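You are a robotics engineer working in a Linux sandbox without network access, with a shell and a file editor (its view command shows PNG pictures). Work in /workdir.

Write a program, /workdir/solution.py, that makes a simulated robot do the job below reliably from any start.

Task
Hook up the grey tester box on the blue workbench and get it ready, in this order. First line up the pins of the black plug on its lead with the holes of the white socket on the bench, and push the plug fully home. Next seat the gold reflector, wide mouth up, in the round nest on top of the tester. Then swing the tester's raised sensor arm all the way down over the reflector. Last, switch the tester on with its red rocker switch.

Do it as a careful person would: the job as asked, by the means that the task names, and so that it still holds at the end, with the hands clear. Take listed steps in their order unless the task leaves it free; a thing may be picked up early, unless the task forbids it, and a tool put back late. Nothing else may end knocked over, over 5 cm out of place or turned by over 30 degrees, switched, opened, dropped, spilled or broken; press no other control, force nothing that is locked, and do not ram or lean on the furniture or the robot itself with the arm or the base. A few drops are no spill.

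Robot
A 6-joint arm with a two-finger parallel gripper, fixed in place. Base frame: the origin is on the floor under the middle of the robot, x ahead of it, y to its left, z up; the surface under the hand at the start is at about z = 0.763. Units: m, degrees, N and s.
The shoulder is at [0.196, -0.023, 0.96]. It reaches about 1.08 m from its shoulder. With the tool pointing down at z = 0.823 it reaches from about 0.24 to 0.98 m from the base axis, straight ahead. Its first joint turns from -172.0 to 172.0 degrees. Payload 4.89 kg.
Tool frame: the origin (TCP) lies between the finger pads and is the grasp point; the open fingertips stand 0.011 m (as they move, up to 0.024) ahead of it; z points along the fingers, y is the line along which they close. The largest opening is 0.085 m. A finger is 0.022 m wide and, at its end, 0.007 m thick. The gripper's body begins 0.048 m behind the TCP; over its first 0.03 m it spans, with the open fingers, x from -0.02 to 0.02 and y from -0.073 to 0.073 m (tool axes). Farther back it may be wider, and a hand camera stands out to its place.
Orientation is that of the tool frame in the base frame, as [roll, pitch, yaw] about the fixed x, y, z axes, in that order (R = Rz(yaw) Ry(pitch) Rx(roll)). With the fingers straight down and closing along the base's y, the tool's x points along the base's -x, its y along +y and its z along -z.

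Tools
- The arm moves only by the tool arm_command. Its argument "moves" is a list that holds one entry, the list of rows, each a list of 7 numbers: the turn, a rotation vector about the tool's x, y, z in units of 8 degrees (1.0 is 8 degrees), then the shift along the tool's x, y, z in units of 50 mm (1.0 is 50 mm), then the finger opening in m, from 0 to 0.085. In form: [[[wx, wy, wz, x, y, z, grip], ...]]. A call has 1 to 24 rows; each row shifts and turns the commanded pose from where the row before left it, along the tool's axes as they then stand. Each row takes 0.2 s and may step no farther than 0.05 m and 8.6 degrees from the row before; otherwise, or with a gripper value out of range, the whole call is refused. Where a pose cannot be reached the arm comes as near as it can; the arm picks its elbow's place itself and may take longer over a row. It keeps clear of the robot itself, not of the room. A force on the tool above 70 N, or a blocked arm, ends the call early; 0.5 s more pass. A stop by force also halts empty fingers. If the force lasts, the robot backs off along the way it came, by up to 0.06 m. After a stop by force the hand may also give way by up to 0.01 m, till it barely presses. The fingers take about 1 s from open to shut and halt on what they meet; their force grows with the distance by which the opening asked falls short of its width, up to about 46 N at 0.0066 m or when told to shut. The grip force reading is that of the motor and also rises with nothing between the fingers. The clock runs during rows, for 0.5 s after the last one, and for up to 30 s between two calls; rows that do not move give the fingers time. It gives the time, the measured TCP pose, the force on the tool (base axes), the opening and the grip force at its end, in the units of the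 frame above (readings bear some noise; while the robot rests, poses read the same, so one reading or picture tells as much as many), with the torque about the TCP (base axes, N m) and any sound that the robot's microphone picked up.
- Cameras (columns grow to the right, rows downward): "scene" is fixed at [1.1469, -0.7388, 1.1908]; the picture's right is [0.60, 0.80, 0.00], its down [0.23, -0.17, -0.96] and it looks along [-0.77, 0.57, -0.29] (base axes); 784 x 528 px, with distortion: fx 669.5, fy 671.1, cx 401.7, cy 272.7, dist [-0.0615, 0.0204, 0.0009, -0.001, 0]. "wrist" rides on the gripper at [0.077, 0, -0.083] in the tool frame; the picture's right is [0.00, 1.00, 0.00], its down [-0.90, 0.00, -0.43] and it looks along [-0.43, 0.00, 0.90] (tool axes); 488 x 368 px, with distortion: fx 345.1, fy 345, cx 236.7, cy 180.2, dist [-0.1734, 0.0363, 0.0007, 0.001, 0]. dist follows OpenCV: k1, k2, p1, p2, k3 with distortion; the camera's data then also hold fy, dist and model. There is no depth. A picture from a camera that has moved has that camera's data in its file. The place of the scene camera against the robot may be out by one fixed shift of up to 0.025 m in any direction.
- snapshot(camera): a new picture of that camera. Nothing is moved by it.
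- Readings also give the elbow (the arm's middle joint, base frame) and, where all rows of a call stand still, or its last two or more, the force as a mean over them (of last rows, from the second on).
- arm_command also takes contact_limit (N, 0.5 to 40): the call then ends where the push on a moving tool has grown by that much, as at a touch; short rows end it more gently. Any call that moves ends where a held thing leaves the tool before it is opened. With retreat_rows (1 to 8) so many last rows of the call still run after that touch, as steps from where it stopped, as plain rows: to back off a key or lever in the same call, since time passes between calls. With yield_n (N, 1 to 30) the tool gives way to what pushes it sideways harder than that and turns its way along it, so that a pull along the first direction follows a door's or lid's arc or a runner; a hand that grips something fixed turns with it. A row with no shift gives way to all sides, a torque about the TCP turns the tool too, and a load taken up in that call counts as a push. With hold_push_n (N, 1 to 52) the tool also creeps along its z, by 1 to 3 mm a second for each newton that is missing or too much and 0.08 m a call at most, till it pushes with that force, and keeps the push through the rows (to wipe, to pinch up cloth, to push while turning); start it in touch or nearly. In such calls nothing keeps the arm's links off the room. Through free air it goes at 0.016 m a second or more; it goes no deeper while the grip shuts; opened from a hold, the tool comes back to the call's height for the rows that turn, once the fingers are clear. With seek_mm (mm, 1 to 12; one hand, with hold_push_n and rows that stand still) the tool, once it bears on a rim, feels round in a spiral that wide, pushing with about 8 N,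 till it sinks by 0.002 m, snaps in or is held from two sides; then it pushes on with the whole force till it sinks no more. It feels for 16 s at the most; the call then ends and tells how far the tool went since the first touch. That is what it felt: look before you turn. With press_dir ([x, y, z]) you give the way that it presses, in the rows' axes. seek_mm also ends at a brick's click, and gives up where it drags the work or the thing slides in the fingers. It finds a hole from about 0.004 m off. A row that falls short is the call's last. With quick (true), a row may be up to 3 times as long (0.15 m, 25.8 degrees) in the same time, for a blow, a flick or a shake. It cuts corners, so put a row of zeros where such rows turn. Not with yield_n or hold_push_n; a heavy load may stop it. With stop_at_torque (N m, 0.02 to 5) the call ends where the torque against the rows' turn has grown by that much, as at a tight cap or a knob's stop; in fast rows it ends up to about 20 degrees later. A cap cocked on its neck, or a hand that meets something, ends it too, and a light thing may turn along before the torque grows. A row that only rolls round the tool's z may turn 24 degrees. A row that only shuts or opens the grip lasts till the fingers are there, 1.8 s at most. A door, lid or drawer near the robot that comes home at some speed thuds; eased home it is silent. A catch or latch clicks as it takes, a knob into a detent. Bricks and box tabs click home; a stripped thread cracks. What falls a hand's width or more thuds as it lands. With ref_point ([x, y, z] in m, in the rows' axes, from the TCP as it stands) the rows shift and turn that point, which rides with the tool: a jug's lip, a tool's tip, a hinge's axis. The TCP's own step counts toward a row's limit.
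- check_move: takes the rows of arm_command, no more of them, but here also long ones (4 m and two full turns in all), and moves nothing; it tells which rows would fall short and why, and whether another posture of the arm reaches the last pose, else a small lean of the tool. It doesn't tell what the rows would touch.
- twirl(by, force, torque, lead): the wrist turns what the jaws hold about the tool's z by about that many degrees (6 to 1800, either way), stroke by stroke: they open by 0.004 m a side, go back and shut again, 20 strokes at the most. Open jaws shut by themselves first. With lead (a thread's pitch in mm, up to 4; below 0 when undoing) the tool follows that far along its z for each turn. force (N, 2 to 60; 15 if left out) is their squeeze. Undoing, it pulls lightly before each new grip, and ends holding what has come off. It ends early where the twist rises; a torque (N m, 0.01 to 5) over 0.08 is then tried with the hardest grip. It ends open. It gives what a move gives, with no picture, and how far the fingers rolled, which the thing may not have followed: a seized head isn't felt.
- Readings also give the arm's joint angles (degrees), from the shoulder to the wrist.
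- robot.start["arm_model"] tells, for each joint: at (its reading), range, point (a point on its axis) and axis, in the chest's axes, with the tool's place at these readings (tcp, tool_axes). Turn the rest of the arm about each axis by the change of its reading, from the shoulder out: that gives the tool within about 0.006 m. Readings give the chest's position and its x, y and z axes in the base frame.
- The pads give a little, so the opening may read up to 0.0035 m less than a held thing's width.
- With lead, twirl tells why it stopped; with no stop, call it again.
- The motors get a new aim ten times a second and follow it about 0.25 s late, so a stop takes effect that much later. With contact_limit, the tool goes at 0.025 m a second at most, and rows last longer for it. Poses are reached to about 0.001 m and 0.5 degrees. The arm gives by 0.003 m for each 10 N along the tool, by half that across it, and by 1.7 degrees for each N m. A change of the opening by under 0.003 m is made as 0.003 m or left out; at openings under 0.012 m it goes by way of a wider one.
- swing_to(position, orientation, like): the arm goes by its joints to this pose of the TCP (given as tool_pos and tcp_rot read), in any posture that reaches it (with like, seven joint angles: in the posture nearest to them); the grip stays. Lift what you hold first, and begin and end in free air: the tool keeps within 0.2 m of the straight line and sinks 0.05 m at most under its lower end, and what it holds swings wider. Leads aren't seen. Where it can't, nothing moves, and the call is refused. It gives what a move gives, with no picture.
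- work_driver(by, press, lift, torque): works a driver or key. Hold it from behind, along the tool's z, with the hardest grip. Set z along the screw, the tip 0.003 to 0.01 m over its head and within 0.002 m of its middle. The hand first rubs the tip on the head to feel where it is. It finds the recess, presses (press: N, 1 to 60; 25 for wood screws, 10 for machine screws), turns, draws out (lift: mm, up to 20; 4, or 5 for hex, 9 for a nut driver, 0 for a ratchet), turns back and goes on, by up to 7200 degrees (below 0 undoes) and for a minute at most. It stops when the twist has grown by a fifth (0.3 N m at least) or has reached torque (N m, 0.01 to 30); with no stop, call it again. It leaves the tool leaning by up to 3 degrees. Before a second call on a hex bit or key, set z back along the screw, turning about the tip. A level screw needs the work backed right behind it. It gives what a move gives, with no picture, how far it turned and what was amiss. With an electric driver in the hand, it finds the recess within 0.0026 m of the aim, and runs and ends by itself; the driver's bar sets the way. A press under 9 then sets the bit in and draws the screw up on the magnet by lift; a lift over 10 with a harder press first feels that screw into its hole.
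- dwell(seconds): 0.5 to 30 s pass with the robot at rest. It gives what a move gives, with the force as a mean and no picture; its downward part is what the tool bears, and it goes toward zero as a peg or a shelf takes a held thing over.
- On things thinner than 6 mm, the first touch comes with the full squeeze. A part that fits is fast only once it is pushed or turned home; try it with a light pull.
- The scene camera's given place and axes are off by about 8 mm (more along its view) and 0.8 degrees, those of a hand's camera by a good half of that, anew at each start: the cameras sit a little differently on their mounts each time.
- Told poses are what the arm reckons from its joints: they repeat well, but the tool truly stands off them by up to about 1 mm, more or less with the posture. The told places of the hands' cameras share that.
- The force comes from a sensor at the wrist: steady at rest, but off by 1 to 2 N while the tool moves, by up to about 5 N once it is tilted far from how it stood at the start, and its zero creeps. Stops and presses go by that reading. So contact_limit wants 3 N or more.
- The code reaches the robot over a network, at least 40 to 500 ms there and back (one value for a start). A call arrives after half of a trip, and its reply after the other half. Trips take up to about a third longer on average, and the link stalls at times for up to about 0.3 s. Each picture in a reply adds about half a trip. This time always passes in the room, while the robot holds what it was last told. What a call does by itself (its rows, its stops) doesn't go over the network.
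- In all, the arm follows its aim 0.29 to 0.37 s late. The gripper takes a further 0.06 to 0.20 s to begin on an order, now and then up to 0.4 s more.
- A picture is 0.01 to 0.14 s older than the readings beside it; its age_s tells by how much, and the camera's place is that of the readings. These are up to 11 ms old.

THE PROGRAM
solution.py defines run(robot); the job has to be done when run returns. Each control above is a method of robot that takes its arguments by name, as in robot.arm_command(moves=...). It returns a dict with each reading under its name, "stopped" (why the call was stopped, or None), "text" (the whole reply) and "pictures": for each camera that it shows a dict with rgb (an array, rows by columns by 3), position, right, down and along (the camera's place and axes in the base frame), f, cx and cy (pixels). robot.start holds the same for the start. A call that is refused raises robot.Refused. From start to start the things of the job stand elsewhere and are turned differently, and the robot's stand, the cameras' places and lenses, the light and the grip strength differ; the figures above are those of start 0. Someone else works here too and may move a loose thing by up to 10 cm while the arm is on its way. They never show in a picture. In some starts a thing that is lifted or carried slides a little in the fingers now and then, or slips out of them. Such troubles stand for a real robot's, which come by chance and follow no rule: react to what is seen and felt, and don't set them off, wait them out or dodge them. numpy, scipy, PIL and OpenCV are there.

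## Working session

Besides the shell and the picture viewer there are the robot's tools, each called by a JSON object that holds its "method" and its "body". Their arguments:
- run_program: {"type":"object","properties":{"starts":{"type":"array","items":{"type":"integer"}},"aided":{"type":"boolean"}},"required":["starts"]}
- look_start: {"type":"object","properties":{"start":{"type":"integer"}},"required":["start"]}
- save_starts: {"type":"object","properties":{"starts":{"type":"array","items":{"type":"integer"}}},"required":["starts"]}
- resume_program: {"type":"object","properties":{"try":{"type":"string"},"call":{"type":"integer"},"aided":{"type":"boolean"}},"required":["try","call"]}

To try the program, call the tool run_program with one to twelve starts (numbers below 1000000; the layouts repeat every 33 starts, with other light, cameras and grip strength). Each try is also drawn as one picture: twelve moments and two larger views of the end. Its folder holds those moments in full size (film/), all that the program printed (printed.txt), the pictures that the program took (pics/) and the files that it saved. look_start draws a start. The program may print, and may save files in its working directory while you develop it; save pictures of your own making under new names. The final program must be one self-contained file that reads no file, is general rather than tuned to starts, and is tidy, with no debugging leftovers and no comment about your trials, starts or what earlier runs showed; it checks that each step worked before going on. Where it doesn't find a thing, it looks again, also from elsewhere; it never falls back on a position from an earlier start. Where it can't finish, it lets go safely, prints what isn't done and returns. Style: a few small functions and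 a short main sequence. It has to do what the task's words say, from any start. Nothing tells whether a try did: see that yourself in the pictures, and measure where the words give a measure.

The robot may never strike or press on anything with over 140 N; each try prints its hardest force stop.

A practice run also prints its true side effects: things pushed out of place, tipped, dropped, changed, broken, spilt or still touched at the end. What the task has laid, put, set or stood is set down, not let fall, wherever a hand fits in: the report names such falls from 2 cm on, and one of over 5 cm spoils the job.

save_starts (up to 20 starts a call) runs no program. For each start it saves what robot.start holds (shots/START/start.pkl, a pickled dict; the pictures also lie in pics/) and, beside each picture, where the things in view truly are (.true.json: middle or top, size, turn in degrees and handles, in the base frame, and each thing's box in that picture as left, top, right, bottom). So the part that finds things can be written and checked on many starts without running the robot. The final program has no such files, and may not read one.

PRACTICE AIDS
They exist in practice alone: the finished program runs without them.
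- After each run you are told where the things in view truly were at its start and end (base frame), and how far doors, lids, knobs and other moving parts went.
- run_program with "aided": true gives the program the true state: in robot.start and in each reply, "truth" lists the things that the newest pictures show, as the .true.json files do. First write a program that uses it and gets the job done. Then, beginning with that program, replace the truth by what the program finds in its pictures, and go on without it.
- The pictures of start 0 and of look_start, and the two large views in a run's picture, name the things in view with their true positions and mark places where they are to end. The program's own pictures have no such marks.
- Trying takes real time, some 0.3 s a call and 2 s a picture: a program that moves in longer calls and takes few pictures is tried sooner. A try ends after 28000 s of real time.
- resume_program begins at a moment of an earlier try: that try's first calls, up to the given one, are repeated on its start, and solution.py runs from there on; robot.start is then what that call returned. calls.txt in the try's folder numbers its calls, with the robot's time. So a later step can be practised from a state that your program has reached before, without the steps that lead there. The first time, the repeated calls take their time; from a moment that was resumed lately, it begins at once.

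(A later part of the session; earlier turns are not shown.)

```bash
cd /workdir; ls; ls dev; wc -l dev/main.py; cat dev/wrap.py; cat dev/brief.sh
```

```text
dev
pics
runs
shots
solution.py
start0
base.py
base2.py
brief.sh
calls.py
core.py
data.py
m0.png
m1.png
m2.png
m3.png
m4.png
main.py
main_v1.py
marks.py
mont.py
mounts.pkl
plugfit.py
replay.py
scene0.png
scene12.png
scene18.png
scene6.png
show.py
smoke.py
t1.py
t10.py
t11.py
t12.py
t1b.py
t2.py
t3.py
t4.py
t5.py
t6.py
t7.py
t8.py
t9.py
tab.py
wrap.py
wrist.png
1031 dev/main.py


_run = run
def run(robot):
    import pickle
    log = [("start", {}, robot.start)]
    class Proxy:
        start = robot.start; Refused = robot.Refused
        def __getattr__(self, name):
            def call(**k):
                r = getattr(robot, name)(**k); log.append((name, k, r))
                if r.get("stopped") and "as much as was asked" not in r["stopped"] and "sank and bears" not in r["stopped"]: print("  #%d %s" % (len(log) - 1, r["stopped"][:110]))
                if r.get("heard") and r["heard"]!="snap": print("  #%d heard %s" % (len(log) - 1, r["heard"]))
                return r
            return call
    import sys, builtins
    globals()["print"] = lambda *a: builtins.print("%3d" % (len(log) - 1), *a)
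    out = sys.stdout; sys.stdout = open("dbg.txt", "w")
    try: _run(Proxy())
    finally:
        sys.stdout.close(); sys.stdout = out
        pickle.dump(log, open("log.pkl", "wb"))
#!/bin/bash
# brief.sh run
for d in $(ls -d /workdir/runs/$(printf %03d $1)_start* | sort -t t -k3 -n); do echo "== ${d##*/}"; grep -E "${2:-#|in hand|Not|plug|reflector|gap|off|arm angle}" $d/dbg.txt | cut -c1-110 | tr -s ' ' | head -${3:-40}; done
```

```bash
cd /workdir; sed -n 1,520p dev/main.py
```

```text
"""Get the beam tester ready: plug it in, seat the gold reflector, swing the sensor arm, switch on.

Lengths are metres and angles degrees. A pose is (place, axes) in the base frame.
The wrist camera's mount is calibrated on the tester's marks and the socket's holes; the plug,
the reflector and the sensor head are found by fitting their outlines to the pictures.
"""
import itertools

import cv2
import numpy as np
from scipy import ndimage
from scipy.linalg import block_diag
from scipy.optimize import least_squares, minimize
from scipy.spatial.transform import Rotation

UP = np.array([0.0, 0.0, 1.0])
SHOULDER = np.array([0.06, 0.0, 0.96])
BENCH_ABOUT = 0.763
OPEN = 0.085
TRIES = 6

# The tester, in its own axes: origin in the middle of the nest, x from the switch to the button.
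TESTER_MARKS = np.array([[0.075, -0.0594, 0.0057], [0.117, -0.060, 0.0041], [0.0, 0.0, 0.0]])
TESTER_HEIGHT = 0.045
TESTER_BOX = (-0.048, -0.090, -TESTER_HEIGHT), (0.140, 0.070, 0.0)
NEST_BOX = (-0.032, -0.032, 0.0), (0.032, 0.032, 0.013)
LEAD_OUTLET = np.array([0.140, 0.045, -0.025])
ROCKER_ON_END = np.array([0.075, -0.071, 0.0115])
DISPLAY_BOX = (0.072, -0.022, 0.002), (0.120, -0.006, 0.002)
POST = np.array([0.075, 0.0518, 0.0])
HEAD_TOP, KNOB_TOP = 0.116, 0.137

# The socket: origin between the holes, x through them.
SOCKET_HOLES = np.array([[0.0095, 0.0, 0.0], [-0.0095, 0.0, 0.0]])
SOCKET_BOX = (-0.048, -0.048, -0.042), (0.048, 0.048, 0.0)

# The plug: origin in the middle of its body, pins along -z, lead along -x.
PLUG_HALF = np.array([0.0168, 0.0178, 0.015])
PIN_LENGTH = 0.019
PIN_TIPS = np.array([0.0, 0.0, -PLUG_HALF[2] - PIN_LENGTH])

# The reflector: origin in the middle of its mouth, z out of the mouth.
REFLECTOR_FOOT = np.array([0.0, 0.0, -0.047])


class Unfinished(Exception):
    """A step of the job cannot be done."""


# ---------------------------------------------------------------- geometry

def unit(v):
    return v / np.linalg.norm(v, axis=-1, keepdims=True)


def rotation(vector):
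    return Rotation.from_rotvec(vector).as_matrix()


def turn_of(axes):
    return Rotation.from_matrix(axes).as_rotvec()


def yawed(angle):
    return rotation(UP * np.radians(angle))


def heading(v):
    return np.degrees(np.arctan2(v[1], v[0]))


def wrapped(angle):
    return (angle + 180) % 360 - 180


def tilt(axes):
    return np.degrees(np.arccos(np.clip(axes[2, 2], -1, 1)))


def righted(axes, share=1.0):
    """These axes, turned by that share of the shortest way that makes their z upright."""
    return rotation(unit(np.cross(axes[:, 2], UP) + 1e-12) * np.radians(tilt(axes)) * share) @ axes


def facing(angle, lean=0.0):
    """The tool's axes with the fingers down, leant about their closing line, camera at this heading."""
    return yawed(angle) @ np.diag([1.0, -1.0, -1.0]) @ rotation([0, np.radians(lean), 0])


def placed(pose, points):
    return pose[0] + np.asarray(points) @ pose[1].T


def local(pose, points):
    return (points - pose[0]) @ pose[1]


def shifted(pose, shift):
    return pose[0] + shift, pose[1]


def carried(held, start, goal):
    """The pose that `held` has after riding along from `start` to `goal`."""
    return placed(goal, local(start, held[0])), goal[1] @ start[1].T @ held[1]


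def backed(pose, distance):
    return shifted(pose, -distance * pose[1][:, 2])


def circle(radius, z=0.0, count=36):
    t = np.linspace(0, 2 * np.pi, count, endpoint=False)
    return np.column_stack([radius * np.cos(t), radius * np.sin(t), np.full(count, z)])


def box_points(box, step=1.0):
    spans = [np.linspace(a, b, 2 + int(abs(b - a) / step)) for a, b in zip(*box)]
    return np.array(list(itertools.product(*spans)))


def box_distance(box, points):
    beyond = np.maximum(np.array(box[0]) - points, points - np.array(box[1]))
    return np.linalg.norm(np.maximum(beyond, 0), axis=-1) + np.minimum(beyond.max(-1), 0)


def level_grid(middle, half, step):
    span = np.arange(-round(half / step), round(half / step) + 1) * step
    return middle + np.stack(np.meshgrid(span, span, [0.0], indexing="ij"), -1)[:, :, 0]


# A shape is the hull of equal balls: (their centres, their radius).
PLUG = box_points((0.005 - PLUG_HALF, PLUG_HALF - 0.005)), 0.005
RIM = circle(0.0367, -0.0008, 60), 0.0008
FOOT_HOLE = circle(0.0125, REFLECTOR_FOOT[2])
HEAD = np.vstack([circle(0.016, 0.094), circle(0.016, HEAD_TOP - 0.002)]), 0.002


# ---------------------------------------------------------------- the arm

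def bearing(place):
    """The angle of the arm's first joint when the tool is at this place."""
    out = (place - SHOULDER)[:2]
    return heading(out) - np.degrees(np.arcsin(0.127 / max(np.linalg.norm(out), 0.2)))


def wrist_angle(pose):
    return wrapped(heading(pose[1][:, 0]) - bearing(pose[0]) - 180)


def strain(pose):
    """A cost for poses past the wrist's range or the arm's reach."""
    stretch = np.linalg.norm(backed(pose, 0.242)[0] - SHOULDER)
    return 3 * max(abs(wrist_angle(pose)) - 155, 0) + 4000 * max(stretch - 0.91, 0)


def spin_between(start, goal):
    """The turn about the vertical from start to goal that stays in the wrist's range."""
    return wrist_angle(goal) - wrist_angle(start) + wrapped(bearing(goal[0]) - bearing(start[0]))


def path(stops, step):
    """Poses along straight legs through the stops, at most `step` and 8 degrees apart."""
    poses = []
    for start, goal in zip(stops, stops[1:]):
        shift, spin = goal[0] - start[0], spin_between(start, goal)
        lean = turn_of((yawed(spin) @ start[1]).T @ goal[1])
        turn = abs(spin) + np.degrees(np.linalg.norm(lean))
        count = int(np.ceil(max(np.linalg.norm(shift) / step, turn / 8, 1)))
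        for t in np.arange(1, count + 1) / count:
            poses.append((start[0] + shift * t, yawed(spin * t) @ start[1] @ rotation(lean * t)))
    return poses


def tip_reach(opening):
    """How far the fingertips stand ahead of the grasp point."""
    return 0.011 + 0.013 * (1 - (opening / OPEN) ** 2.5)


def finger_boxes(opening):
    y, z = opening / 2, tip_reach(opening)
    one = [((-0.011, y, z - 0.04), (0.011, y + 0.008, z)),
           ((-0.011, y, z - 0.04), (0.011, y + 0.018, z - 0.012)),
           ((-0.02, y, -0.05), (0.02, y + 0.032, z - 0.036))]
    return [np.array(box) * [1, side, 1] for box in one for side in (1, -1)]


def hand_points(opening):
    """Points all over the fingers, the gripper's body and the camera, in the tool's axes."""
    body = [((-0.02, -0.073, -0.08), (0.02, 0.073, -0.048)),
            ((-0.06, -0.04, -0.16), (0.04, 0.04, -0.07)),
            ((0.04, -0.02, -0.115), (0.105, 0.02, -0.062))]
    return np.vstack([box_points(box, 0.015) for box in finger_boxes(opening) + body])


class Hand:
    """The robot, moved by poses. `mount` is the calibration of its wrist camera."""

    def __init__(self, robot):
        self.robot, self.reading, self.opening = robot, robot.start, OPEN
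        self.mount = np.zeros(6)
        eye = View(robot.start["pictures"]["wrist"], self.mount).pose
        self.eye, self.sight = local(self.pose, eye[0]), eye[1][:, 2] @ self.pose[1]

    @property
    def pose(self):
        axes = Rotation.from_euler("xyz", self.reading["tcp_rot"], degrees=True).as_matrix()
        return np.array(self.reading["tool_pos"]), axes

    @property
    def width(self):
        return self.reading["grip_width"]

    @property
    def lost(self):
        """Whether the last move ended because a held thing left the fingers."""
        return "left the tool" in (self.reading["stopped"] or "")

    def rows(self, poses):
        return [[*np.degrees(turn_of(a[1].T @ b[1])) / 8, *local(a, b[0]) / 0.05]
                for a, b in zip([self.pose] + poses, poses)]

    def send(self, rows, **options):
        """Run the rows; tell whether they ran to their end."""
        rows = [[float(x) for x in row] + [self.opening] for row in rows]
        for first in range(0, len(rows), 24):
            self.reading = self.robot.arm_command(moves=[rows[first:first + 24]], **options)
            if self.reading["stopped"]:
                return False
        return True

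    def move(self, *stops, step=0.035, **options):
        return self.send(self.rows(path([self.pose, *stops], step)) + [[0] * 6], **options)

    def rise(self, height):
        return self.move(shifted(self.pose, UP * height), step=0.02)

    def feel(self, shift, force):
        """Shift slowly; tell whether something stopped the tool with that force."""
        return not self.move(shifted(self.pose, shift), step=0.004, contact_limit=force)

    def push(self, force, **options):
        """Press straight down with this force."""
        self.send([[0] * 6] * 10, hold_push_n=force, press_dir=(-UP @ self.pose[1]).tolist(), **options)

    def grip(self, opening):
        self.opening = opening
        self.send([[0] * 6])

    def let_go(self, opening):
        self.grip(opening)
        self.move(backed(self.pose, 0.06), step=0.015)

    def viewpoint(self, target, distance, side, lean=0.0):
        """The pose from which the camera, at heading `side`, looks at the target."""
        axes = facing(side, lean)
        return target - axes @ (self.eye + self.sight * distance), axes

    def view(self):
        view = View(self.robot.snapshot(camera="wrist")["pictures"]["wrist"], self.mount)
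        view.hide([placed(self.pose, box_points(box)) for box in finger_boxes(self.width)])
        return view


# ---------------------------------------------------------------- pictures

class View:
    """A picture and its camera. Colours are relative to the bench's; hidden pixels are NaN."""

    def __init__(self, picture, mount):
        rgb = picture["rgb"].astype(np.float32) + 8
        self.rgb = rgb / self.bench_colour(rgb)
        axes = np.column_stack([picture[k] for k in ("right", "down", "along")])
        self.told = np.array(picture["position"]), Rotation.from_matrix(axes).as_matrix()
        self.focal = np.array([picture["f"], picture.get("fy", picture["f"])])
        self.centre = np.array([picture["cx"], picture["cy"]])
        self.dist = np.array(picture.get("dist", np.zeros(5)), float)
        self.mount = mount

    @staticmethod
    def bench_colour(rgb):
        pixels = rgb[::4, ::4].reshape(-1, 3)
        pixels = pixels[pixels[:, 1] > 0.6 * np.percentile(pixels[:, 1], 60)]
        blue = pixels[:, 1:].sum(1) / pixels[:, 0]
        return np.median(pixels[blue > 0.94 * np.percentile(blue, 80)], 0)

    @property
    def pose(self):
        return placed(self.told, self.mount[3:]), self.told[1] @ rotation(self.mount[:3])

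    def project(self, points):
        q = local(self.pose, points)
        x, y = np.moveaxis(np.clip(q[..., :2] / np.maximum(q[..., 2:], 1e-3), -1.5, 1.5), -1, 0)
        k1, k2, p1, p2, k3 = self.dist
        r2 = x * x + y * y
        radial = 1 + r2 * (k1 + r2 * (k2 + r2 * k3))
        u = x * radial + 2 * p1 * x * y + p2 * (r2 + 2 * x * x)
        v = y * radial + 2 * p2 * x * y + p1 * (r2 + 2 * y * y)
        return np.stack([u, v], -1) * self.focal + self.centre

    def at(self, points):
        """The colours shown at a table of points."""
        pixels = self.project(points).astype(np.float32)
        return cv2.remap(self.rgb, pixels, None, cv2.INTER_LINEAR, borderValue=(np.nan,) * 3)

    def cover(self, solids):
        """The pixels that these convex solids cover."""
        mask = np.zeros(self.rgb.shape[:2], np.uint8)
        for corners in solids:
            cv2.fillConvexPoly(mask, cv2.convexHull(np.int32(np.round(self.project(corners)))), 1)
        return cv2.dilate(mask, np.ones((3, 3))) > 0

    def hide(self, solids):
        self.rgb[self.cover(solids)] = np.nan


def blurred(image, sigma):
    seen = np.isfinite(image).astype(np.float32)
    total = cv2.GaussianBlur(np.nan_to_num(image), (0, 0), sigma)
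    return np.where(seen > 0, total / (cv2.GaussianBlur(seen, (0, 0), sigma) + 1e-6), np.nan)


def disc(radius):
    return cv2.getStructuringElement(cv2.MORPH_ELLIPSE, (2 * int(radius) + 1,) * 2)


def peaks(score, spacing, least):
    """Cells where the score peaks, the highest first."""
    score = np.nan_to_num(score)
    tops = np.argwhere((score == ndimage.maximum_filter(score, int(spacing))) & (score > least))
    return sorted(map(tuple, tops), key=lambda cell: -score[cell])[:30]


def spots(score, grid, radius, least, within=True):
    """Middles of the spots of about this radius that stand out in a score over a level grid."""
    size = radius / (grid[1, 0, 0] - grid[0, 0, 0])
    contrast = (blurred(score, size / 2) - blurred(score, size * 2)) * within
    found, reach = [], round(2 * size)
    for i, j in peaks(contrast, 3 * size, least):
        window = np.s_[max(i - reach, 0):i + reach + 1, max(j - reach, 0):j + reach + 1]
        patch = cv2.GaussianBlur(score[window], (0, 0), size / 6)
        if np.isfinite(patch).all():
            patch -= np.median(np.r_[patch[0], patch[-1], patch[:, 0], patch[:, -1]])
            weight = np.clip(patch / max(np.percentile(patch, 95), 1e-6) - 0.3, 1e-9, 0.3)
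            found.append(np.tensordot(weight, grid[window], 2) / weight.sum())
    return found


def blobs(mask, grid, radius):
    """Middles of the free-standing blobs of about this radius in a mask over a level grid."""
    size = radius / (grid[1, 0, 0] - grid[0, 0, 0])
    solid = cv2.morphologyEx(np.float32(mask), cv2.MORPH_CLOSE, disc(0.15 * size))
    solid = cv2.morphologyEx(solid, cv2.MORPH_OPEN, disc(0.4 * size))
    score = cv2.GaussianBlur(solid, (0, 0), 0.6 * size) - cv2.GaussianBlur(solid, (0, 0), 1.5 * size)
    return [grid[cell] for cell in peaks(score, 3 * size, 0.3)]


def tester_marks(view, grid):
    """The red, the green and the yellow spots in view."""
    r, g, b = np.moveaxis(np.log(view.at(grid)), -1, 0)
    return (spots(r - g, grid, 0.010, 0.15), spots(2 * g - r - b, grid, 0.008, 0.2),
            spots(r - b, grid, 0.006, 0.1))


def tester_in(view, grid):
    """The tester's pose, if its switch, button and lamp show in their pattern."""
    for found in map(np.array, itertools.product(*tester_marks(view, grid))):
        axes = yawed(heading(found[1] - found[2]) - heading(TESTER_MARKS[1]))
        pose = np.mean(found - TESTER_MARKS @ axes.T, 0), axes
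        if np.abs(local(pose, found) - TESTER_MARKS)[:, :2].max() < 0.007:
            top = view.at(placed(pose, [np.linspace([-0.03, -0.04, 0], [0.05, -0.04, 0], 20)]))
            if np.mean(top[..., 0] > 1.1) > 0.6:
                return pose
    return None


def holes_in(view, grid):
    """Two dark holes at the pins' distance in the middle of a plain white plate, if in view."""
    red = view.at(grid)[..., 0]
    step = grid[1, 0, 0] - grid[0, 0, 0]
    white = cv2.morphologyEx(np.uint8(red > 1.2), cv2.MORPH_CLOSE, disc(0.006 / step))
    dark = spots(-np.log(red), grid, 0.003, 0.06, cv2.erode(white, disc(0.018 / step)))
    for pair in map(np.array, itertools.combinations(dark, 2)):
        plate = view.at(pair.mean(0) + np.array([circle(r) for r in (0.019, 0.032)]))[..., 0]
        spaced = abs(np.linalg.norm(pair[0] - pair[1]) - 0.019) < 0.0025
        if spaced and np.mean(plate > max(1.15, 0.7 * np.median(plate))) > 0.97:
            return pair
    return None


# ---------------------------------------------------------------- outlines

def not_plug(rgb):
    """Low on black and dark grey things, high on the bench and on light ones."""
    return np.maximum((rgb[..., 1] + rgb[..., 2]) / 2 - 0.24 * rgb[..., 0], 0.01)


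def is_gold(rgb):
    return rgb[..., 0] > 2.2 * rgb[..., 2]


def not_gold(rgb):
    """Low where a line of colours is warmer, lighter or darker than its plain outer end."""
    outer = rgb[:, -3:].mean(1, keepdims=True)
    r, _, b = np.moveaxis(np.log(rgb / outer), -1, 0)
    return -np.clip(np.maximum(r - b, 1.5 * np.abs(r)), 0, 0.55) / 2 * ~is_gold(outer)


def outline(view, shape, pose, count=72):
    """Points along the shape's outline as the camera sees it, and their outward normals."""
    balls, radius = placed(pose, shape[0]) - pose[0], shape[1]
    eye = view.pose[0] - pose[0]
    sight = unit(eye)
    across = unit(np.cross(sight, view.pose[1][:, 0]))
    sides = circle(1.0, count=240) @ np.array([across, np.cross(sight, across), sight])
    spread = (sides @ balls.T + radius) / ((eye - balls) @ sight)
    normals = unit(sides + spread.max(1)[:, None] * sight)
    rim = np.hstack([balls[spread.argmax(1)] + normals * radius, normals])
    rim = np.vstack([rim, rim[:1]])
    along = np.r_[0, np.cumsum(np.linalg.norm(np.diff(rim[:, :3], axis=0), axis=1))]
    even = np.linspace(0, along[-1], count, endpoint=False)
    rim = np.column_stack([np.interp(even, along, column) for column in rim.T])
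    return pose[0] + rim[:, :3], unit(rim[:, 3:])


def edge_gaps(view, shade, points, normals, reach):
    """Per point: pixels to the edge along its normal, the edge's weight (NaN if hidden), pixel size."""
    pixel = np.linalg.norm(points.mean(0) - view.pose[0]) / view.focal[0]
    steps = np.arange(-2 * reach - 2, 2 * reach + 3) / 2
    profile = shade(view.at(points[:, None] + normals[:, None] * steps[:, None] * pixel))
    profile = (profile[:, :-2] + profile[:, 1:-1] + profile[:, 2:]) / 3
    slope, steps = np.nan_to_num(profile[:, 2:] - profile[:, :-2]), steps[2:-2]
    best = np.clip((slope * np.exp(-0.5 * (steps / reach) ** 2)).argmax(1), 1, len(steps) - 2)
    before, top, after = (slope[np.arange(len(best)), best + k] for k in (-1, 0, 1))
    fine = np.clip(0.5 * (after - before) / np.maximum(2 * top - before - after, 1e-6), -1, 1)
    weight = np.where(np.isnan(profile).any(1), np.nan, np.clip(top / 0.05, 0, 1))
    return steps[best] + fine / 2, weight, pixel


def fit(views, shape, shade, guess, slack=(0.02,) * 3 + (60,) * 3, reaches=(6, 5, 4, 3, 3, 2, 2)):
    """The pose near `guess` whose outline lies on the pictures' edges, and the share that does.

    `slack` is how far it may shift along and turn about the guess's axes.
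    A seventh unknown takes up the blur that swells or shrinks a whole outline.
    """
    scale = np.kron(np.eye(2), guess[1].T) / np.r_[slack[:3], np.radians(slack[3:])][:, None]
    prior, pose = block_diag(scale.T @ scale, 4.0), guess
    for reach in reaches:
        rows, gaps, weights = [], [], []
        for view in views:
            points, normals = outline(view, shape, pose)
            gap, weight, pixel = edge_gaps(view, shade, points, normals, reach)
            moved = np.hstack([normals, np.cross(points - pose[0], normals)]) / pixel
            rows.append(np.column_stack([moved, np.ones(len(gap))]))
            gaps.append(gap)
            weights.append(weight)
        rows, gaps, weights = np.vstack(rows), np.concatenate(gaps), np.concatenate(weights)
        strayed = np.r_[pose[0] - guess[0], turn_of(pose[1] @ guess[1].T), 0.0]
        step = np.zeros(7)
        for _ in range(4):
            w = np.nan_to_num(weights) / (1 + ((gaps - rows @ step) / (0.25 * reach)) ** 2)
            step = np.linalg.solve(rows.T @ (rows * w[:, None]) + prior, rows.T @ (w * gaps) - prior @ strayed)
        pose = pose[0] + step[:3], rotation(step[3:6]) @ pose[1]
    hits = weights * np.exp(-0.5 * ((gaps - rows @ step) / (0.25 * reach)) ** 2)
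    return pose, np.nansum(hits) / max(np.isfinite(hits).sum(), len(hits) / 3)


def best_fit(views, shape, shade, guesses, **options):
    return max((fit(views, shape, shade, guess, **options) for guess in guesses), key=lambda f: f[1])


def crossing(views, points):
    """The point nearest to the lines of sight, one from each view through its point."""
    across = [np.eye(3) - np.outer(d, d) for d in (unit(p - v.pose[0]) for v, p in zip(views, points))]
    return np.linalg.solve(sum(across), sum(a @ p for a, p in zip(across, points)))


# ---------------------------------------------------------------- the bench

class Bench:
    """The fixed things, as far as they are found, and the hand's ways among them."""

    def __init__(self, hand):
        self.hand = hand
        self.tester = self.socket = None
        self.arm_angle = None
        self.sightings = []

    @property
    def top(self):
        return BENCH_ABOUT if self.tester is None else self.tester[0][2] - TESTER_HEIGHT

    @property
    def safe_height(self):
        return self.top + TESTER_HEIGHT + KNOB_TOP + 0.045

    def head(self, angle):
        """The pose under the sensor head, x away from the post; at angle 0 it is over the nest."""
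        out = yawed(-angle) @ -POST
        return placed(self.tester, POST + out), self.tester[1] @ yawed(heading(out))

    def at_knob(self, angle):
        """The hand's pose with the sensor arm's knob between the fingers."""
        place, axes = self.head(angle)
        return place + UP * (HEAD_TOP + 0.004 + tip_reach(0.02)), axes @ facing(0)

    def solids(self):
        """The fixed things as (pose, box) pairs."""
        found = [] if self.socket is None else [(self.socket, SOCKET_BOX)]
        if self.tester is not None:
            post = POST + [-0.011, -0.011, 0.0], POST + [0.011, 0.011, HEAD_TOP]
            found += [(self.tester, box) for box in (TESTER_BOX, NEST_BOX, post)]
        if self.arm_angle is not None:
            found += [(self.head(self.arm_angle), box) for box in (
                ((-0.09, -0.008, 0.095), (0.0, 0.008, HEAD_TOP)),
                ((-0.018, -0.018, 0.09), (0.018, 0.018, HEAD_TOP)),
                ((-0.008, -0.008, HEAD_TOP), (0.008, 0.008, KNOB_TOP)))]
        return found

    def room(self, poses, opening):
        """The least distance of the hand, in any of these poses, from the fixed things."""
```

```bash
cd /workdir; sed -n 520,1100p dev/main.py
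```

```text
        """The least distance of the hand, in any of these poses, from the fixed things."""
        points = hand_points(opening)
        points = np.vstack([placed(pose, points) for pose in poses])
        return min([points[:, 2].min() - self.top]
                   + [box_distance(box, local(pose, points)).min() for pose, box in self.solids()])

    def go(self, goal):
        """Take the empty hand to the goal, over the top of things unless the straight way is free."""
        hand, stops = self.hand, [goal]
        far = np.linalg.norm((goal[0] - hand.pose[0])[:2]) > 0.15
        if far or self.room(path([hand.pose, goal], 0.02), hand.width) < 0.025:
            stops = [shifted(pose, UP * max(self.safe_height - pose[0][2], 0))
                     for pose in (hand.pose, goal)] + [goal]
        if not hand.move(*stops):
            hand.rise(0.03)

    def look(self, target, distance, turn=0.0, lean=0.0):
        """A view of the target, with the wrist turned by `turn` from its middle."""
        self.go(self.hand.viewpoint(target, distance, bearing(target) + 180 + turn, lean))
        return self.hand.view()

    def sweep(self, near, height):
        """Views with a level grid under each: of the place `near`, then ever farther from it."""
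        stations = [yawed(angle) @ [radius, 0.0, 0.0] + SHOULDER
                    for radius in (0.45, 0.72) for angle in range(-90, 46, 27)]
        stations.sort(key=lambda s: np.linalg.norm((s - near)[:2]))
        for target, turn in [(near, 0)] + [(s, 0) for s in stations] + [(near, 90), (near, -90)]:
            target = np.r_[target[:2], self.top + height]
            yield self.look(target, 0.42, turn), level_grid(target, 0.33, 0.0015)

    def calibrate(self):
        """Adjust the camera's mount, the tester and the socket to all sightings of their marks."""
        things = [name for name in ("tester", "socket") if getattr(self, name) is not None]

        def misses(x):
            self.hand.mount[:] = x[:6]
            for name, (*place, yaw) in zip(things, x[6:].reshape(-1, 4)):
                setattr(self, name, (np.array(place), yawed(yaw)))
            seen = [view.project(placed(getattr(self, name), mark)) - pixel
                    for view, name, mark, pixel in self.sightings]
            return np.r_[np.ravel(seen) / 0.3, x[:3] / 0.01, x[3:6] / 0.008]

        start = [np.r_[place, heading(axes[:, 0])] for place, axes in (getattr(self, n) for n in things)]
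        x = least_squares(misses, np.concatenate([self.hand.mount, *start]), x_scale="jac").x
        x = least_squares(misses, x, x_scale="jac", loss="cauchy", f_scale=1.5).x
        return 0.3 * np.median(np.abs(misses(x)[:-6]))


def find_tester(bench):
    """Find the tester and measure it from three sides."""
    scene = View(bench.hand.robot.start["pictures"]["scene"], np.zeros(6)).pose
    sight = scene[1] @ [0.0, 0.25, 1.0]
    watched = scene[0] + sight * (BENCH_ABOUT - scene[0][2]) / min(sight[2], -0.2)
    watched[:2] *= np.clip(np.linalg.norm(watched[:2]), 0.5, 0.75) / np.linalg.norm(watched[:2])
    for view, grid in bench.sweep(watched, TESTER_HEIGHT):
        bench.tester = tester_in(view, grid)
        if bench.tester is None:
            continue
        middle = placed(bench.tester, [0.06, -0.01, 0.0])
        views = [bench.look(middle, 0.33, turn) for turn in (80, -10, -100)]
        bench.sightings = []
        for view in views:
            for mark, found in zip(TESTER_MARKS, tester_marks(view, level_grid(middle, 0.12, 0.001))):
                near = [p for p in found if np.linalg.norm(local(bench.tester, p) - mark) < 0.028]
                bench.sightings += [(view, "tester", mark, view.project(p)) for p in near[:1]]
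        if len(bench.sightings) >= 7 and bench.calibrate() < 0.5:
            bench.arm_angle = sensor_arm_angle(bench)
            return
        bench.tester = None
    raise Unfinished("the tester was not found")


def sensor_arm_angle(bench):
    """The angle at which the sensor head's outline matches two new pictures best."""
    views = [bench.look(placed(bench.tester, POST + [-0.04, 0.02, HEAD_TOP]), 0.3, turn) for turn in (-60, 40)]

    def contrast(angle):
        total = 0.0
        for view in views:
            points, normals = outline(view, HEAD, bench.head(angle), 36)
            inner, outer = view.at(np.array([points - normals * 0.0015, points + normals * 0.0015]))[..., 1]
            total += np.nansum(np.clip(np.log(outer / inner), -0.3, 0.3))
        return total
    angles = np.arange(-6, 140, 0.5)
    return angles[ndimage.gaussian_filter1d([contrast(a) for a in angles], 1.5).argmax()]


def find_socket(bench):
    """Find the socket and measure its holes from close by; its x points away from the tester."""
    known = list(bench.sightings)
    for view, grid in bench.sweep(placed(bench.tester, LEAD_OUTLET + [0.2, 0, 0]), -SOCKET_BOX[0][2]):
        holes = holes_in(view, grid)
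        if holes is None:
            continue
        middle, along = holes.mean(0), holes[0] - holes[1]
        along *= np.sign(along @ (middle - bench.tester[0]))
        bench.socket, bench.sightings = (middle, yawed(heading(along))), list(known)
        for turn, lean in ((-110, 0), (-25, -20), (65, 0)):
            view = bench.look(middle, 0.18, turn, lean)
            holes = holes_in(view, level_grid(middle, 0.05, 0.0004))
            if holes is not None:
                for mark, hole in zip(SOCKET_HOLES, sorted(holes, key=lambda p: -p @ along)):
                    bench.sightings.append((view, "socket", mark, view.project(hole)))
        if len(bench.sightings) >= len(known) + 4 and bench.calibrate() < 0.5:
            return
        bench.socket = None
    raise Unfinished("the socket was not found")


# ---------------------------------------------------------------- loose things

def find_loose(bench, near, height, blobs_in, pose_in):
    """Sweep for a loose thing and measure it from three sides: its pose and those views."""
    rejected = []
    bench.hand.grip(OPEN)
    for view, grid in bench.sweep(near, height):
        for hint in sorted(blobs_in(bench, view, grid)[:3], key=lambda p: np.linalg.norm(p - near)):
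            if np.linalg.norm(hint[:2]) > 1.05 or sum(np.linalg.norm(hint - r) < 0.03 for r in rejected) > 1:
                continue
            views = [bench.look(hint, 0.31, turn) for turn in (80, 0, -80)]
            seen = [blobs_in(bench, v, level_grid(hint, 0.08, 0.001)) for v in views]
            middles = [min(s, key=lambda p: np.linalg.norm(p - hint)) for s in seen if s]
            if len(middles) > 1:
                pose = pose_in(views, crossing([v for v, s in zip(views, seen) if s], middles))
                if pose is not None and -0.005 < pose[0][2] - bench.top < 0.12:
                    return pose, views
            rejected.append(hint)
    return None, None


def pick(bench, shape, shade, pose, grip, opening, squeeze):
    """Take hold of the thing if it is still there; tell whether the fingers have shut on it."""
    hand = bench.hand
    hand.grip(opening)
    bench.go(backed(grip, 0.055))
    seen, score = fit([hand.view()], shape, shade, pose, slack=(0.002,) * 3 + (2,) * 3, reaches=(6, 4, 3, 3))
    print("recheck", np.round((seen[0] - pose[0]) * 1000, 1), round(score, 2))
    if score < 0.4 or np.linalg.norm(seen[0] - pose[0]) > 0.005:
        return False
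    hand.move(grip, step=0.005, contact_limit=6)
    if np.linalg.norm(hand.pose[0] - grip[0]) > 0.004:
        hand.let_go(opening)
        return False
    hand.grip(squeeze)
    print("width", hand.width)
    return True


def set_down(bench):
    """Lower whatever is in the fingers until it rests on something."""
    hand = bench.hand
    if hand.width > hand.opening + 0.003:
        hand.feel(UP * min(bench.top + 0.025 - hand.pose[0][2], 0), 4)


def slid(hand, held, x, z, turn):
    """The held thing's pose after a slide along the pads and a turn between them."""
    place = placed(hand.pose, local(hand.pose, held[0]) * [1, 0, 1] + [x, 0, z])
    return place, rotation(hand.pose[1][:, 1] * np.radians(turn)) @ held[1]


# ---------------------------------------------------------------- the plug

def plug_blobs(bench, view, grid):
    r, g, b = np.moveaxis(view.at(grid), -1, 0)
    tester = view.cover([placed(pose, box_points(box)) for pose, box in bench.solids() if box is not SOCKET_BOX])
    tester = cv2.remap(np.uint8(tester), np.float32(view.project(grid)), None, cv2.INTER_NEAREST)
    dark = (g < 0.45) | ((g < 0.95) & (blurred(r / (g + b), 1.0) > 0.565))
    return blobs(dark & (r < 0.8 * (g + b)) & (tester == 0), grid, 0.021)


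def lead_seen(views, pose):
    """How plainly a dark lead leaves the plug along its -x."""
    stub = placed(pose, [[(-x, y, 0.0) for x in np.arange(0.02, 0.034, 0.002)] for y in (-0.007, 0, 0.007)])
    lines = [not_plug(view.at(stub)) for view in views]
    return np.nansum([np.clip(np.log(np.minimum(s[0], s[2]) / s[1]), -0.1, 0.3) for s in lines])


def plug_pose(views, middle):
    leans = [np.zeros(3), *circle(0.45, count=4)]
    guesses = [(middle, yawed(yaw) @ rotation(lean)) for yaw in range(0, 90, 18) for lean in leans]
    (place, axes), _ = best_fit(views, PLUG, not_plug, guesses)
    turned = [(place, axes @ turn) for turn in Rotation.create_group("O").as_matrix()]
    fits = [fit(views, PLUG, not_plug, pose, reaches=(3, 2, 2)) for pose in turned if tilt(pose[1]) < 60]
    pose, score = max(fits, key=lambda f: f[1] + 0.05 * lead_seen(views, f[0]))
    print("plug", np.round(pose[0], 4), round(heading(pose[1][:, 0]), 1), round(tilt(pose[1]), 1), round(score, 2), round(lead_seen(views, pose), 2))
    return pose if score > 0.5 else None


def lead_winding(bench, plug, views):
    """How far the lead turns left on its way from the tester to the plug, found by following it."""
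    outlet = placed(bench.tester, LEAD_OUTLET)
    point, back = placed(plug, [-PLUG_HALF[0], 0, 0]), heading(-plug[1][:, 0])
    start = back
    for _ in range(18):
        point[2] = max(point[2] - 0.002, bench.top + 0.006)
        bends = np.arange(-28, 29, 4)
        ahead = np.array([point + np.outer([0.006, 0.010, 0.014], yawed(back + b)[:, 0]) for b in bends])
        shades = np.nan_to_num([not_plug(view.at(ahead)) for view in views], nan=0.7)
        back += bends[(shades.mean((0, 2)) + 0.0005 * np.abs(bends)).argmin()]
        point = point + 0.008 * yawed(back)[:, 0]
    back += wrapped(heading(outlet - point) - back)
    back += wrapped(heading(-bench.tester[1][:, 0]) - back)
    return start - back


def plug_grip(bench, plug, winding):
    """A grip across the plug's sides that has room and lets the wrist unwind the lead."""
    unwind = wrapped(heading(bench.socket[1][:, 0]) - heading(plug[1][:, 0]) + winding) - winding
    options = []
    for side, lean, depth, share in itertools.product((0, 180), (0, -15, 15), (0.009, 0.016), (0, 0.2, 0.4)):
        grip = placed(plug, [0, 0, depth]), righted(plug[1], share) @ facing(side, lean)
        goal = placed(bench.socket, [0, 0, 0.058 + depth]), bench.socket[1] @ facing(side, lean)
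        stops = [(np.r_[grip[0][:2], max(goal[0][2], grip[0][2] + 0.02)], grip[1]), goal]
        cost = (4000 * max(0.005 - bench.room(path([backed(grip, 0.05), grip, *stops], 0.01), 0.05), 0)
                + 20 * (abs(spin_between(grip, goal) - unwind) > 180) + strain(grip) + strain(goal)
                + 0.5 * share * tilt(plug[1]) + 0.4 * abs(lean) + 100 * depth + side / 360)
        options.append((cost, grip, stops, (side, lean, depth, share)))
    print("grip", round(winding), round(unwind), round(min(o[0] for o in options), 1), min(options, key=lambda option: option[0])[3])
    return min(options, key=lambda option: option[0])[1:3]


def holds_plug(hand):
    return 0.031 < hand.width < 0.039


def plug_in_hand(hand, expected):
    guesses = [slid(hand, expected, *x) for x in itertools.product(
        (0, -0.007, 0.007), (0, 0.007, 0.014), (0, -15, 15, -30, 30))]
    return best_fit([hand.view()], PLUG, not_plug, guesses, slack=(0.01, 0.001, 0.01, 0.5, 15, 1),
                    reaches=(14, 10, 8, 6, 4, 3, 3, 3))


def insert_plug(bench, plug):
    """Line the held plug's pins up with the holes, feel them in and push."""
    hand, socket = bench.hand, bench.socket
    for _ in range(3):
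        plug, score = plug_in_hand(hand, plug)
        print("in hand", np.round(local(hand.pose, plug[0]) * 1000, 1), np.round(np.degrees(turn_of(socket[1].T @ plug[1])), 1), round(score, 2))
        start = hand.pose
        if score < 0.6 or not hand.move(carried(start, plug, shifted(socket, UP * 0.008 - PIN_TIPS)), step=0.006):
            return
        hand.feel(-UP * 0.018, 5)
        if not holds_plug(hand):
            return
        print("touch", np.round(local(socket, placed(carried(plug, start, hand.pose), PIN_TIPS)) * 1000, 1))
        hand.push(48, seek_mm=5)
        print("pushed", np.round(local(socket, placed(carried(plug, start, hand.pose), PIN_TIPS)) * 1000, 1), hand.reading.get("heard"))
        if local(socket, placed(carried(plug, start, hand.pose), PIN_TIPS))[2] < -0.004 or not holds_plug(hand):
            return
        hand.rise(0.02)
        plug = carried(plug, start, hand.pose)


def bring_plug(bench, plug, views):
    hand = bench.hand
    grip, stops = plug_grip(bench, plug, lead_winding(bench, plug, views))
    if not pick(bench, PLUG, not_plug, plug, grip, 0.05, 0.0):
        return False
    squared = rotation(np.cross(plug[1][:, 1], grip[1][:, 1]) * np.sign(plug[1][:, 1] @ grip[1][:, 1]))
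    start, plug = hand.pose, (plug[0], squared @ plug[1])
    arrived = holds_plug(hand) and hand.move(*stops, step=0.02) and holds_plug(hand)
    if arrived:
        insert_plug(bench, carried(plug, start, hand.pose))
    if "sank" not in (hand.reading["stopped"] or ""):
        set_down(bench)
    hand.let_go(0.055)
    return arrived


def plug_gap(bench):
    """The gap under a plug that is seen standing with its pins in the holes, else None."""
    home = shifted(bench.socket, UP * PLUG_HALF[2])
    bench.hand.grip(OPEN)
    views = [bench.look(home[0], 0.2, turn, -15) for turn in (-60, 30)]
    guesses = [shifted(home, UP * z) for z in np.arange(0, 0.018, 0.004)]
    plug, score = best_fit(views, PLUG, not_plug, guesses, slack=(0.003, 0.003, 0.01, 5, 5, 3))
    tips, gap = local(bench.socket, placed(plug, PIN_TIPS)), plug[0][2] - home[0][2]
    askew = np.degrees(np.linalg.norm(turn_of(home[1].T @ plug[1])))
    print("gap", np.round(tips * 1000 + [0, 0, 19], 1), round(score, 2), round(askew, 1))
    return gap if score > 0.55 and np.linalg.norm(tips[:2]) < 0.003 and tips[2] < -0.003 and askew < 10 else None


def press_plug_home(bench):
    """Press on the plug's back until no gap is seen; tell whether it is home."""
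    hand = bench.hand
    for _ in range(3):
        gap = plug_gap(bench)
        if gap is None or gap < 0.001:
            return gap is not None
        hand.grip(0.0)
        over = gap + 2 * PLUG_HALF[2] + tip_reach(0.0) + 0.01
        bench.go((bench.socket[0] + UP * over, bench.socket[1] @ facing(0)))
        hand.feel(-UP * 0.02, 5)
        hand.push(52)
        hand.rise(0.08)
    return False


def plug_in(bench):
    near = (placed(bench.tester, LEAD_OUTLET) + bench.socket[0]) / 2
    for _ in range(TRIES):
        plug, views = find_loose(bench, near, 0.033, plug_blobs, plug_pose)
        if plug is None:
            raise Unfinished("the plug was not found")
        arrived = bring_plug(bench, plug, views)
        near = bench.hand.pose[0]
        if arrived and press_plug_home(bench):
            return
    raise Unfinished("the plug did not go home")


# ---------------------------------------------------------------- the reflector

def gold_blobs(bench, view, grid):
    return blobs(is_gold(view.at(grid)), grid, 0.036)


def reflector_pose(views, middle):
    leans = [np.zeros(3), *circle(1.15, count=12)]
    guesses = [(middle + rotation(lean) @ UP * 0.013 * np.linalg.norm(lean) - UP * z, rotation(lean))
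               for lean in leans for z in (0.0, 0.013)]
    pose, score = best_fit(views, RIM, not_gold, guesses, reaches=(10, 8, 6, 4, 3, 3, 3))
    print("reflector", np.round(pose[0], 4), round(tilt(pose[1]), 1), round(score, 2))
    return pose if score > 0.55 else None


def reflector_in_hand(hand, expected):
    """The pose whose mouth, less the hole in its foot, covers the gold in the picture best."""
    view = hand.view()
    gold = cv2.morphologyEx(np.float32(is_gold(view.rgb)), cv2.MORPH_CLOSE, disc(4))
    gold = np.where(np.isfinite(view.rgb[..., 0]), 2 * gold - 1, 0)

    def shown(x):
        mouth, hole = (view.cover([placed(slid(hand, expected, *x), ring)]) for ring in (RIM[0], FOOT_HOLE))
        return gold[mouth & ~hole]

    x = max(itertools.product(np.arange(-0.008, 0.009, 0.004), np.arange(-0.004, 0.02, 0.004), range(-50, 51, 10)),
            key=lambda x: shown(x).sum())
    simplex = x + np.vstack([np.zeros(3), np.diag([0.003, 0.003, 6])])
    x = minimize(lambda x: -shown(x).sum(), x, method="Nelder-Mead", options=dict(initial_simplex=simplex)).x
    return slid(hand, expected, *x), shown(x).mean()


def over_nest(bench, tool, reflector):
    """The pose in which the tool has most room while its reflector hangs upright over the nest."""
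    foot = bench.tester[0] + UP * (NEST_BOX[1][2] + 0.015)
    poses = [carried(tool, reflector, (foot - REFLECTOR_FOOT, yawed(turn) @ righted(reflector[1])))
             for turn in range(0, 360, 15)]
    away = bench.head(0)[1][:, 0]
    return min(poses, key=lambda pose: strain(pose) - away @ pose[1][:, 0]
               + 1000 * max(0.02 - bench.room([pose, shifted(pose, -UP * 0.028)], OPEN), 0))


def reflector_grip(bench, reflector):
    """A grip across the rim that has room, with the tool as upright as may be before and after."""
    axes = reflector[1] @ yawed(heading(UP @ reflector[1]))
    if tilt(axes) < 8:
        axes = bench.head(0)[1]
    options = []
    for turn, lean in itertools.product(range(0, 360, 30), (0, -20, 20, -35, 35)):
        tool = axes @ facing(turn, lean)
        grip = reflector[0] + tool[:, 2] * 0.006, tool
        steep = np.degrees(np.arccos(-tool[2, 2]))
        cost = (4000 * max(0.008 - bench.room(path([backed(grip, 0.06), grip], 0.02), OPEN), 0) + strain(grip)
                + (lean ** 2 + steep ** 2) / 200 + abs(wrapped(turn)) / 360)
        options.append((cost, grip, (turn, lean)))
    print("grip", round(min(o[0] for o in options), 1), min(options, key=lambda option: option[0])[2])
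    return min(options, key=lambda option: option[0])[1]


def way_to(bench, goal):
    """Stops that lift the hand and take it to the goal round the sensor arm."""
    start = bench.hand.pose
    lifted = np.r_[start[0][:2], max(goal[0][2], start[0][2] + 0.025)], start[1]
    ways = [[lifted, (goal[0] + via, goal[1]), goal]
            for via in [0.5 * (lifted[0] - goal[0]), *circle(0.15, count=12), *circle(0.3, count=12)]]
    return min(ways, key=lambda way: np.linalg.norm(np.diff([pose[0] for pose in way], axis=0), axis=1).sum()
               + 50 * max(0.025 - bench.room(path(way, 0.03), OPEN), 0))


def holds_reflector(hand):
    return 0.0685 < hand.width < 0.079


def lower_reflector(bench, reflector):
    """Bring the held reflector's foot over the nest and down into it."""
    hand = bench.hand
    for _ in range(3):
        reflector, score = reflector_in_hand(hand, reflector)
        print("in hand", np.round(local(hand.pose, reflector[0]) * 1000, 1), round(tilt(reflector[1]), 1), round(score, 2))
        start = hand.pose
        hand.move(over_nest(bench, start, reflector), step=0.006)
        if holds_reflector(hand):
            hand.feel(-UP * 0.036, 4)
        print("set", np.round(local(bench.tester, placed(carried(reflector, start, hand.pose), REFLECTOR_FOOT)) * 1000, 1))
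        foot = local(bench.tester, placed(carried(reflector, start, hand.pose), REFLECTOR_FOOT))
        if foot[2] < 0.005 or not holds_reflector(hand):
            return
        hand.rise(0.028 - foot[2])
        reflector = carried(reflector, start, hand.pose)
    set_down(bench)


def bring_reflector(bench, reflector):
    hand = bench.hand
    if not pick(bench, RIM, not_gold, reflector, reflector_grip(bench, reflector), OPEN, 0.066):
        return
    start = hand.pose
    if holds_reflector(hand) and hand.move(*way_to(bench, over_nest(bench, start, reflector)), step=0.02):
        lower_reflector(bench, carried(reflector, start, hand.pose))
    else:
        set_down(bench)
    hand.let_go(OPEN)


def seat_reflector(bench):
    scene = View(bench.hand.robot.snapshot(camera="scene")["pictures"]["scene"], np.zeros(6))
    middle = np.r_[placed(bench.tester, POST)[:2], bench.top + 0.03]
    near = min(gold_blobs(bench, scene, level_grid(middle, 0.6, 0.003)), default=middle,
               key=lambda p: np.linalg.norm(p - placed(bench.tester, [0.0, 0.25, 0.0])))
    for tries_left in range(TRIES, -1, -1):
        reflector, _ = find_loose(bench, near, -REFLECTOR_FOOT[2], gold_blobs, reflector_pose)
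        if reflector is None:
            raise Unfinished("the gold reflector was not found")
        off = local(bench.tester, reflector[0]) + REFLECTOR_FOOT
        print("off", np.round(off * 1000, 1))
        if np.linalg.norm(off[:2]) < 0.005 and abs(off[2]) < 0.004 and tilt(reflector[1]) < 7:
            return
        if tries_left:
            bring_reflector(bench, reflector)
            near = bench.hand.pose[0]
    raise Unfinished("the reflector is not seated")


# ---------------------------------------------------------------- the sensor arm and the switch

def lead_knob(bench, force):
    """With the knob loosely between the fingers, lead it round and push it to its stop."""
    hand = bench.hand
    for _ in range(TRIES):
        out = local(bench.tester, hand.pose[0]) - POST
        angle = wrapped(heading(-POST) - heading(out))
        if angle > 6:
            hand.move(*[bench.at_knob(a) for a in np.arange(angle, 1, -3)])
        else:
            hand.move(*[bench.at_knob(a) for a in np.arange(angle, -9, -1.5)], contact_limit=force)
        print("knob", round(angle, 1), hand.reading["wrist_force"])
        if angle <= 6 and not hand.lost:
            return


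def swing_sensor_arm(bench):
    hand = bench.hand
    for force in (12, 22, 35):
        hand.grip(0.04)
        knob = bench.at_knob(bench.arm_angle)
        bench.go(shifted(knob, UP * 0.04))
        if not hand.feel(knob[0] - hand.pose[0], 6):
            hand.grip(0.022)
            lead_knob(bench, force)
        hand.let_go(0.04)
        hand.grip(OPEN)
        bench.arm_angle = sensor_arm_angle(bench)
        print("arm angle", bench.arm_angle)
        if bench.arm_angle < 2:
            return
    raise Unfinished("the sensor arm is not at its stop")


def display_lit(bench):
    """Whether bright figures stand out on the tester's display."""
    glass = placed(bench.tester, box_points(DISPLAY_BOX, 0.0005))
    bench.go(bench.hand.viewpoint(glass.mean(0), 0.28, heading(-bench.tester[1][:, 0]), 10))
    dark, bright = np.nanpercentile(bench.hand.view().at(glass[:, None])[..., 1], [15, 92])
    print("display", round(dark, 2), round(bright, 2))
    return bright - dark > 0.25


def switch_on(bench):
    """Press the rocker's raised end with the shut fingers, ever harder, until it tips over."""
    hand = bench.hand
    over = placed(bench.tester, ROCKER_ON_END + UP * (tip_reach(0.0) + 0.012)), bench.tester[1] @ facing(180)
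    display_lit(bench)
    for _ in range(3):
        hand.grip(0.0)
        bench.go(over)
        hand.feel(-UP * 0.02, 3)
        touch = hand.pose[0][2]
        for force in (8, 14, 22, 32, 40):
            hand.feel(-UP * 0.02, force)
            print("switch", force, np.round(local(bench.tester, hand.pose[0]) * 1000, 1), round(1000 * (touch - hand.pose[0][2]), 1))
            if touch - hand.pose[0][2] > 0.003:
                break
        hand.rise(0.06)
        if display_lit(bench):
            return
    raise Unfinished("the tester's display did not light up")


def run(robot):
    bench = Bench(Hand(robot))
    try:
        find_tester(bench)
        find_socket(bench)
        print("found", np.round(bench.tester[0], 4), np.round(bench.socket[0], 4), bench.arm_angle, np.round(bench.hand.mount * 1000, 2), round(heading(bench.tester[1][:, 0]), 2), round(heading(bench.socket[1][:, 0]), 2))
        plug_in(bench)
        seat_reflector(bench)
        swing_sensor_arm(bench)
        switch_on(bench)
    except Unfinished as why:
        print("Not done:", why)
```

```bash
cd /workdir; cat dev/main.py dev/wrap.py > solution.py; python -c "import ast;ast.parse(open('solution.py').read())"; ls runs | tail
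```

```text
009_start14
009_start15
009_start16
009_start7
009_start8
009_start9
010_start17
010_start18
010_start19
010_start8
```

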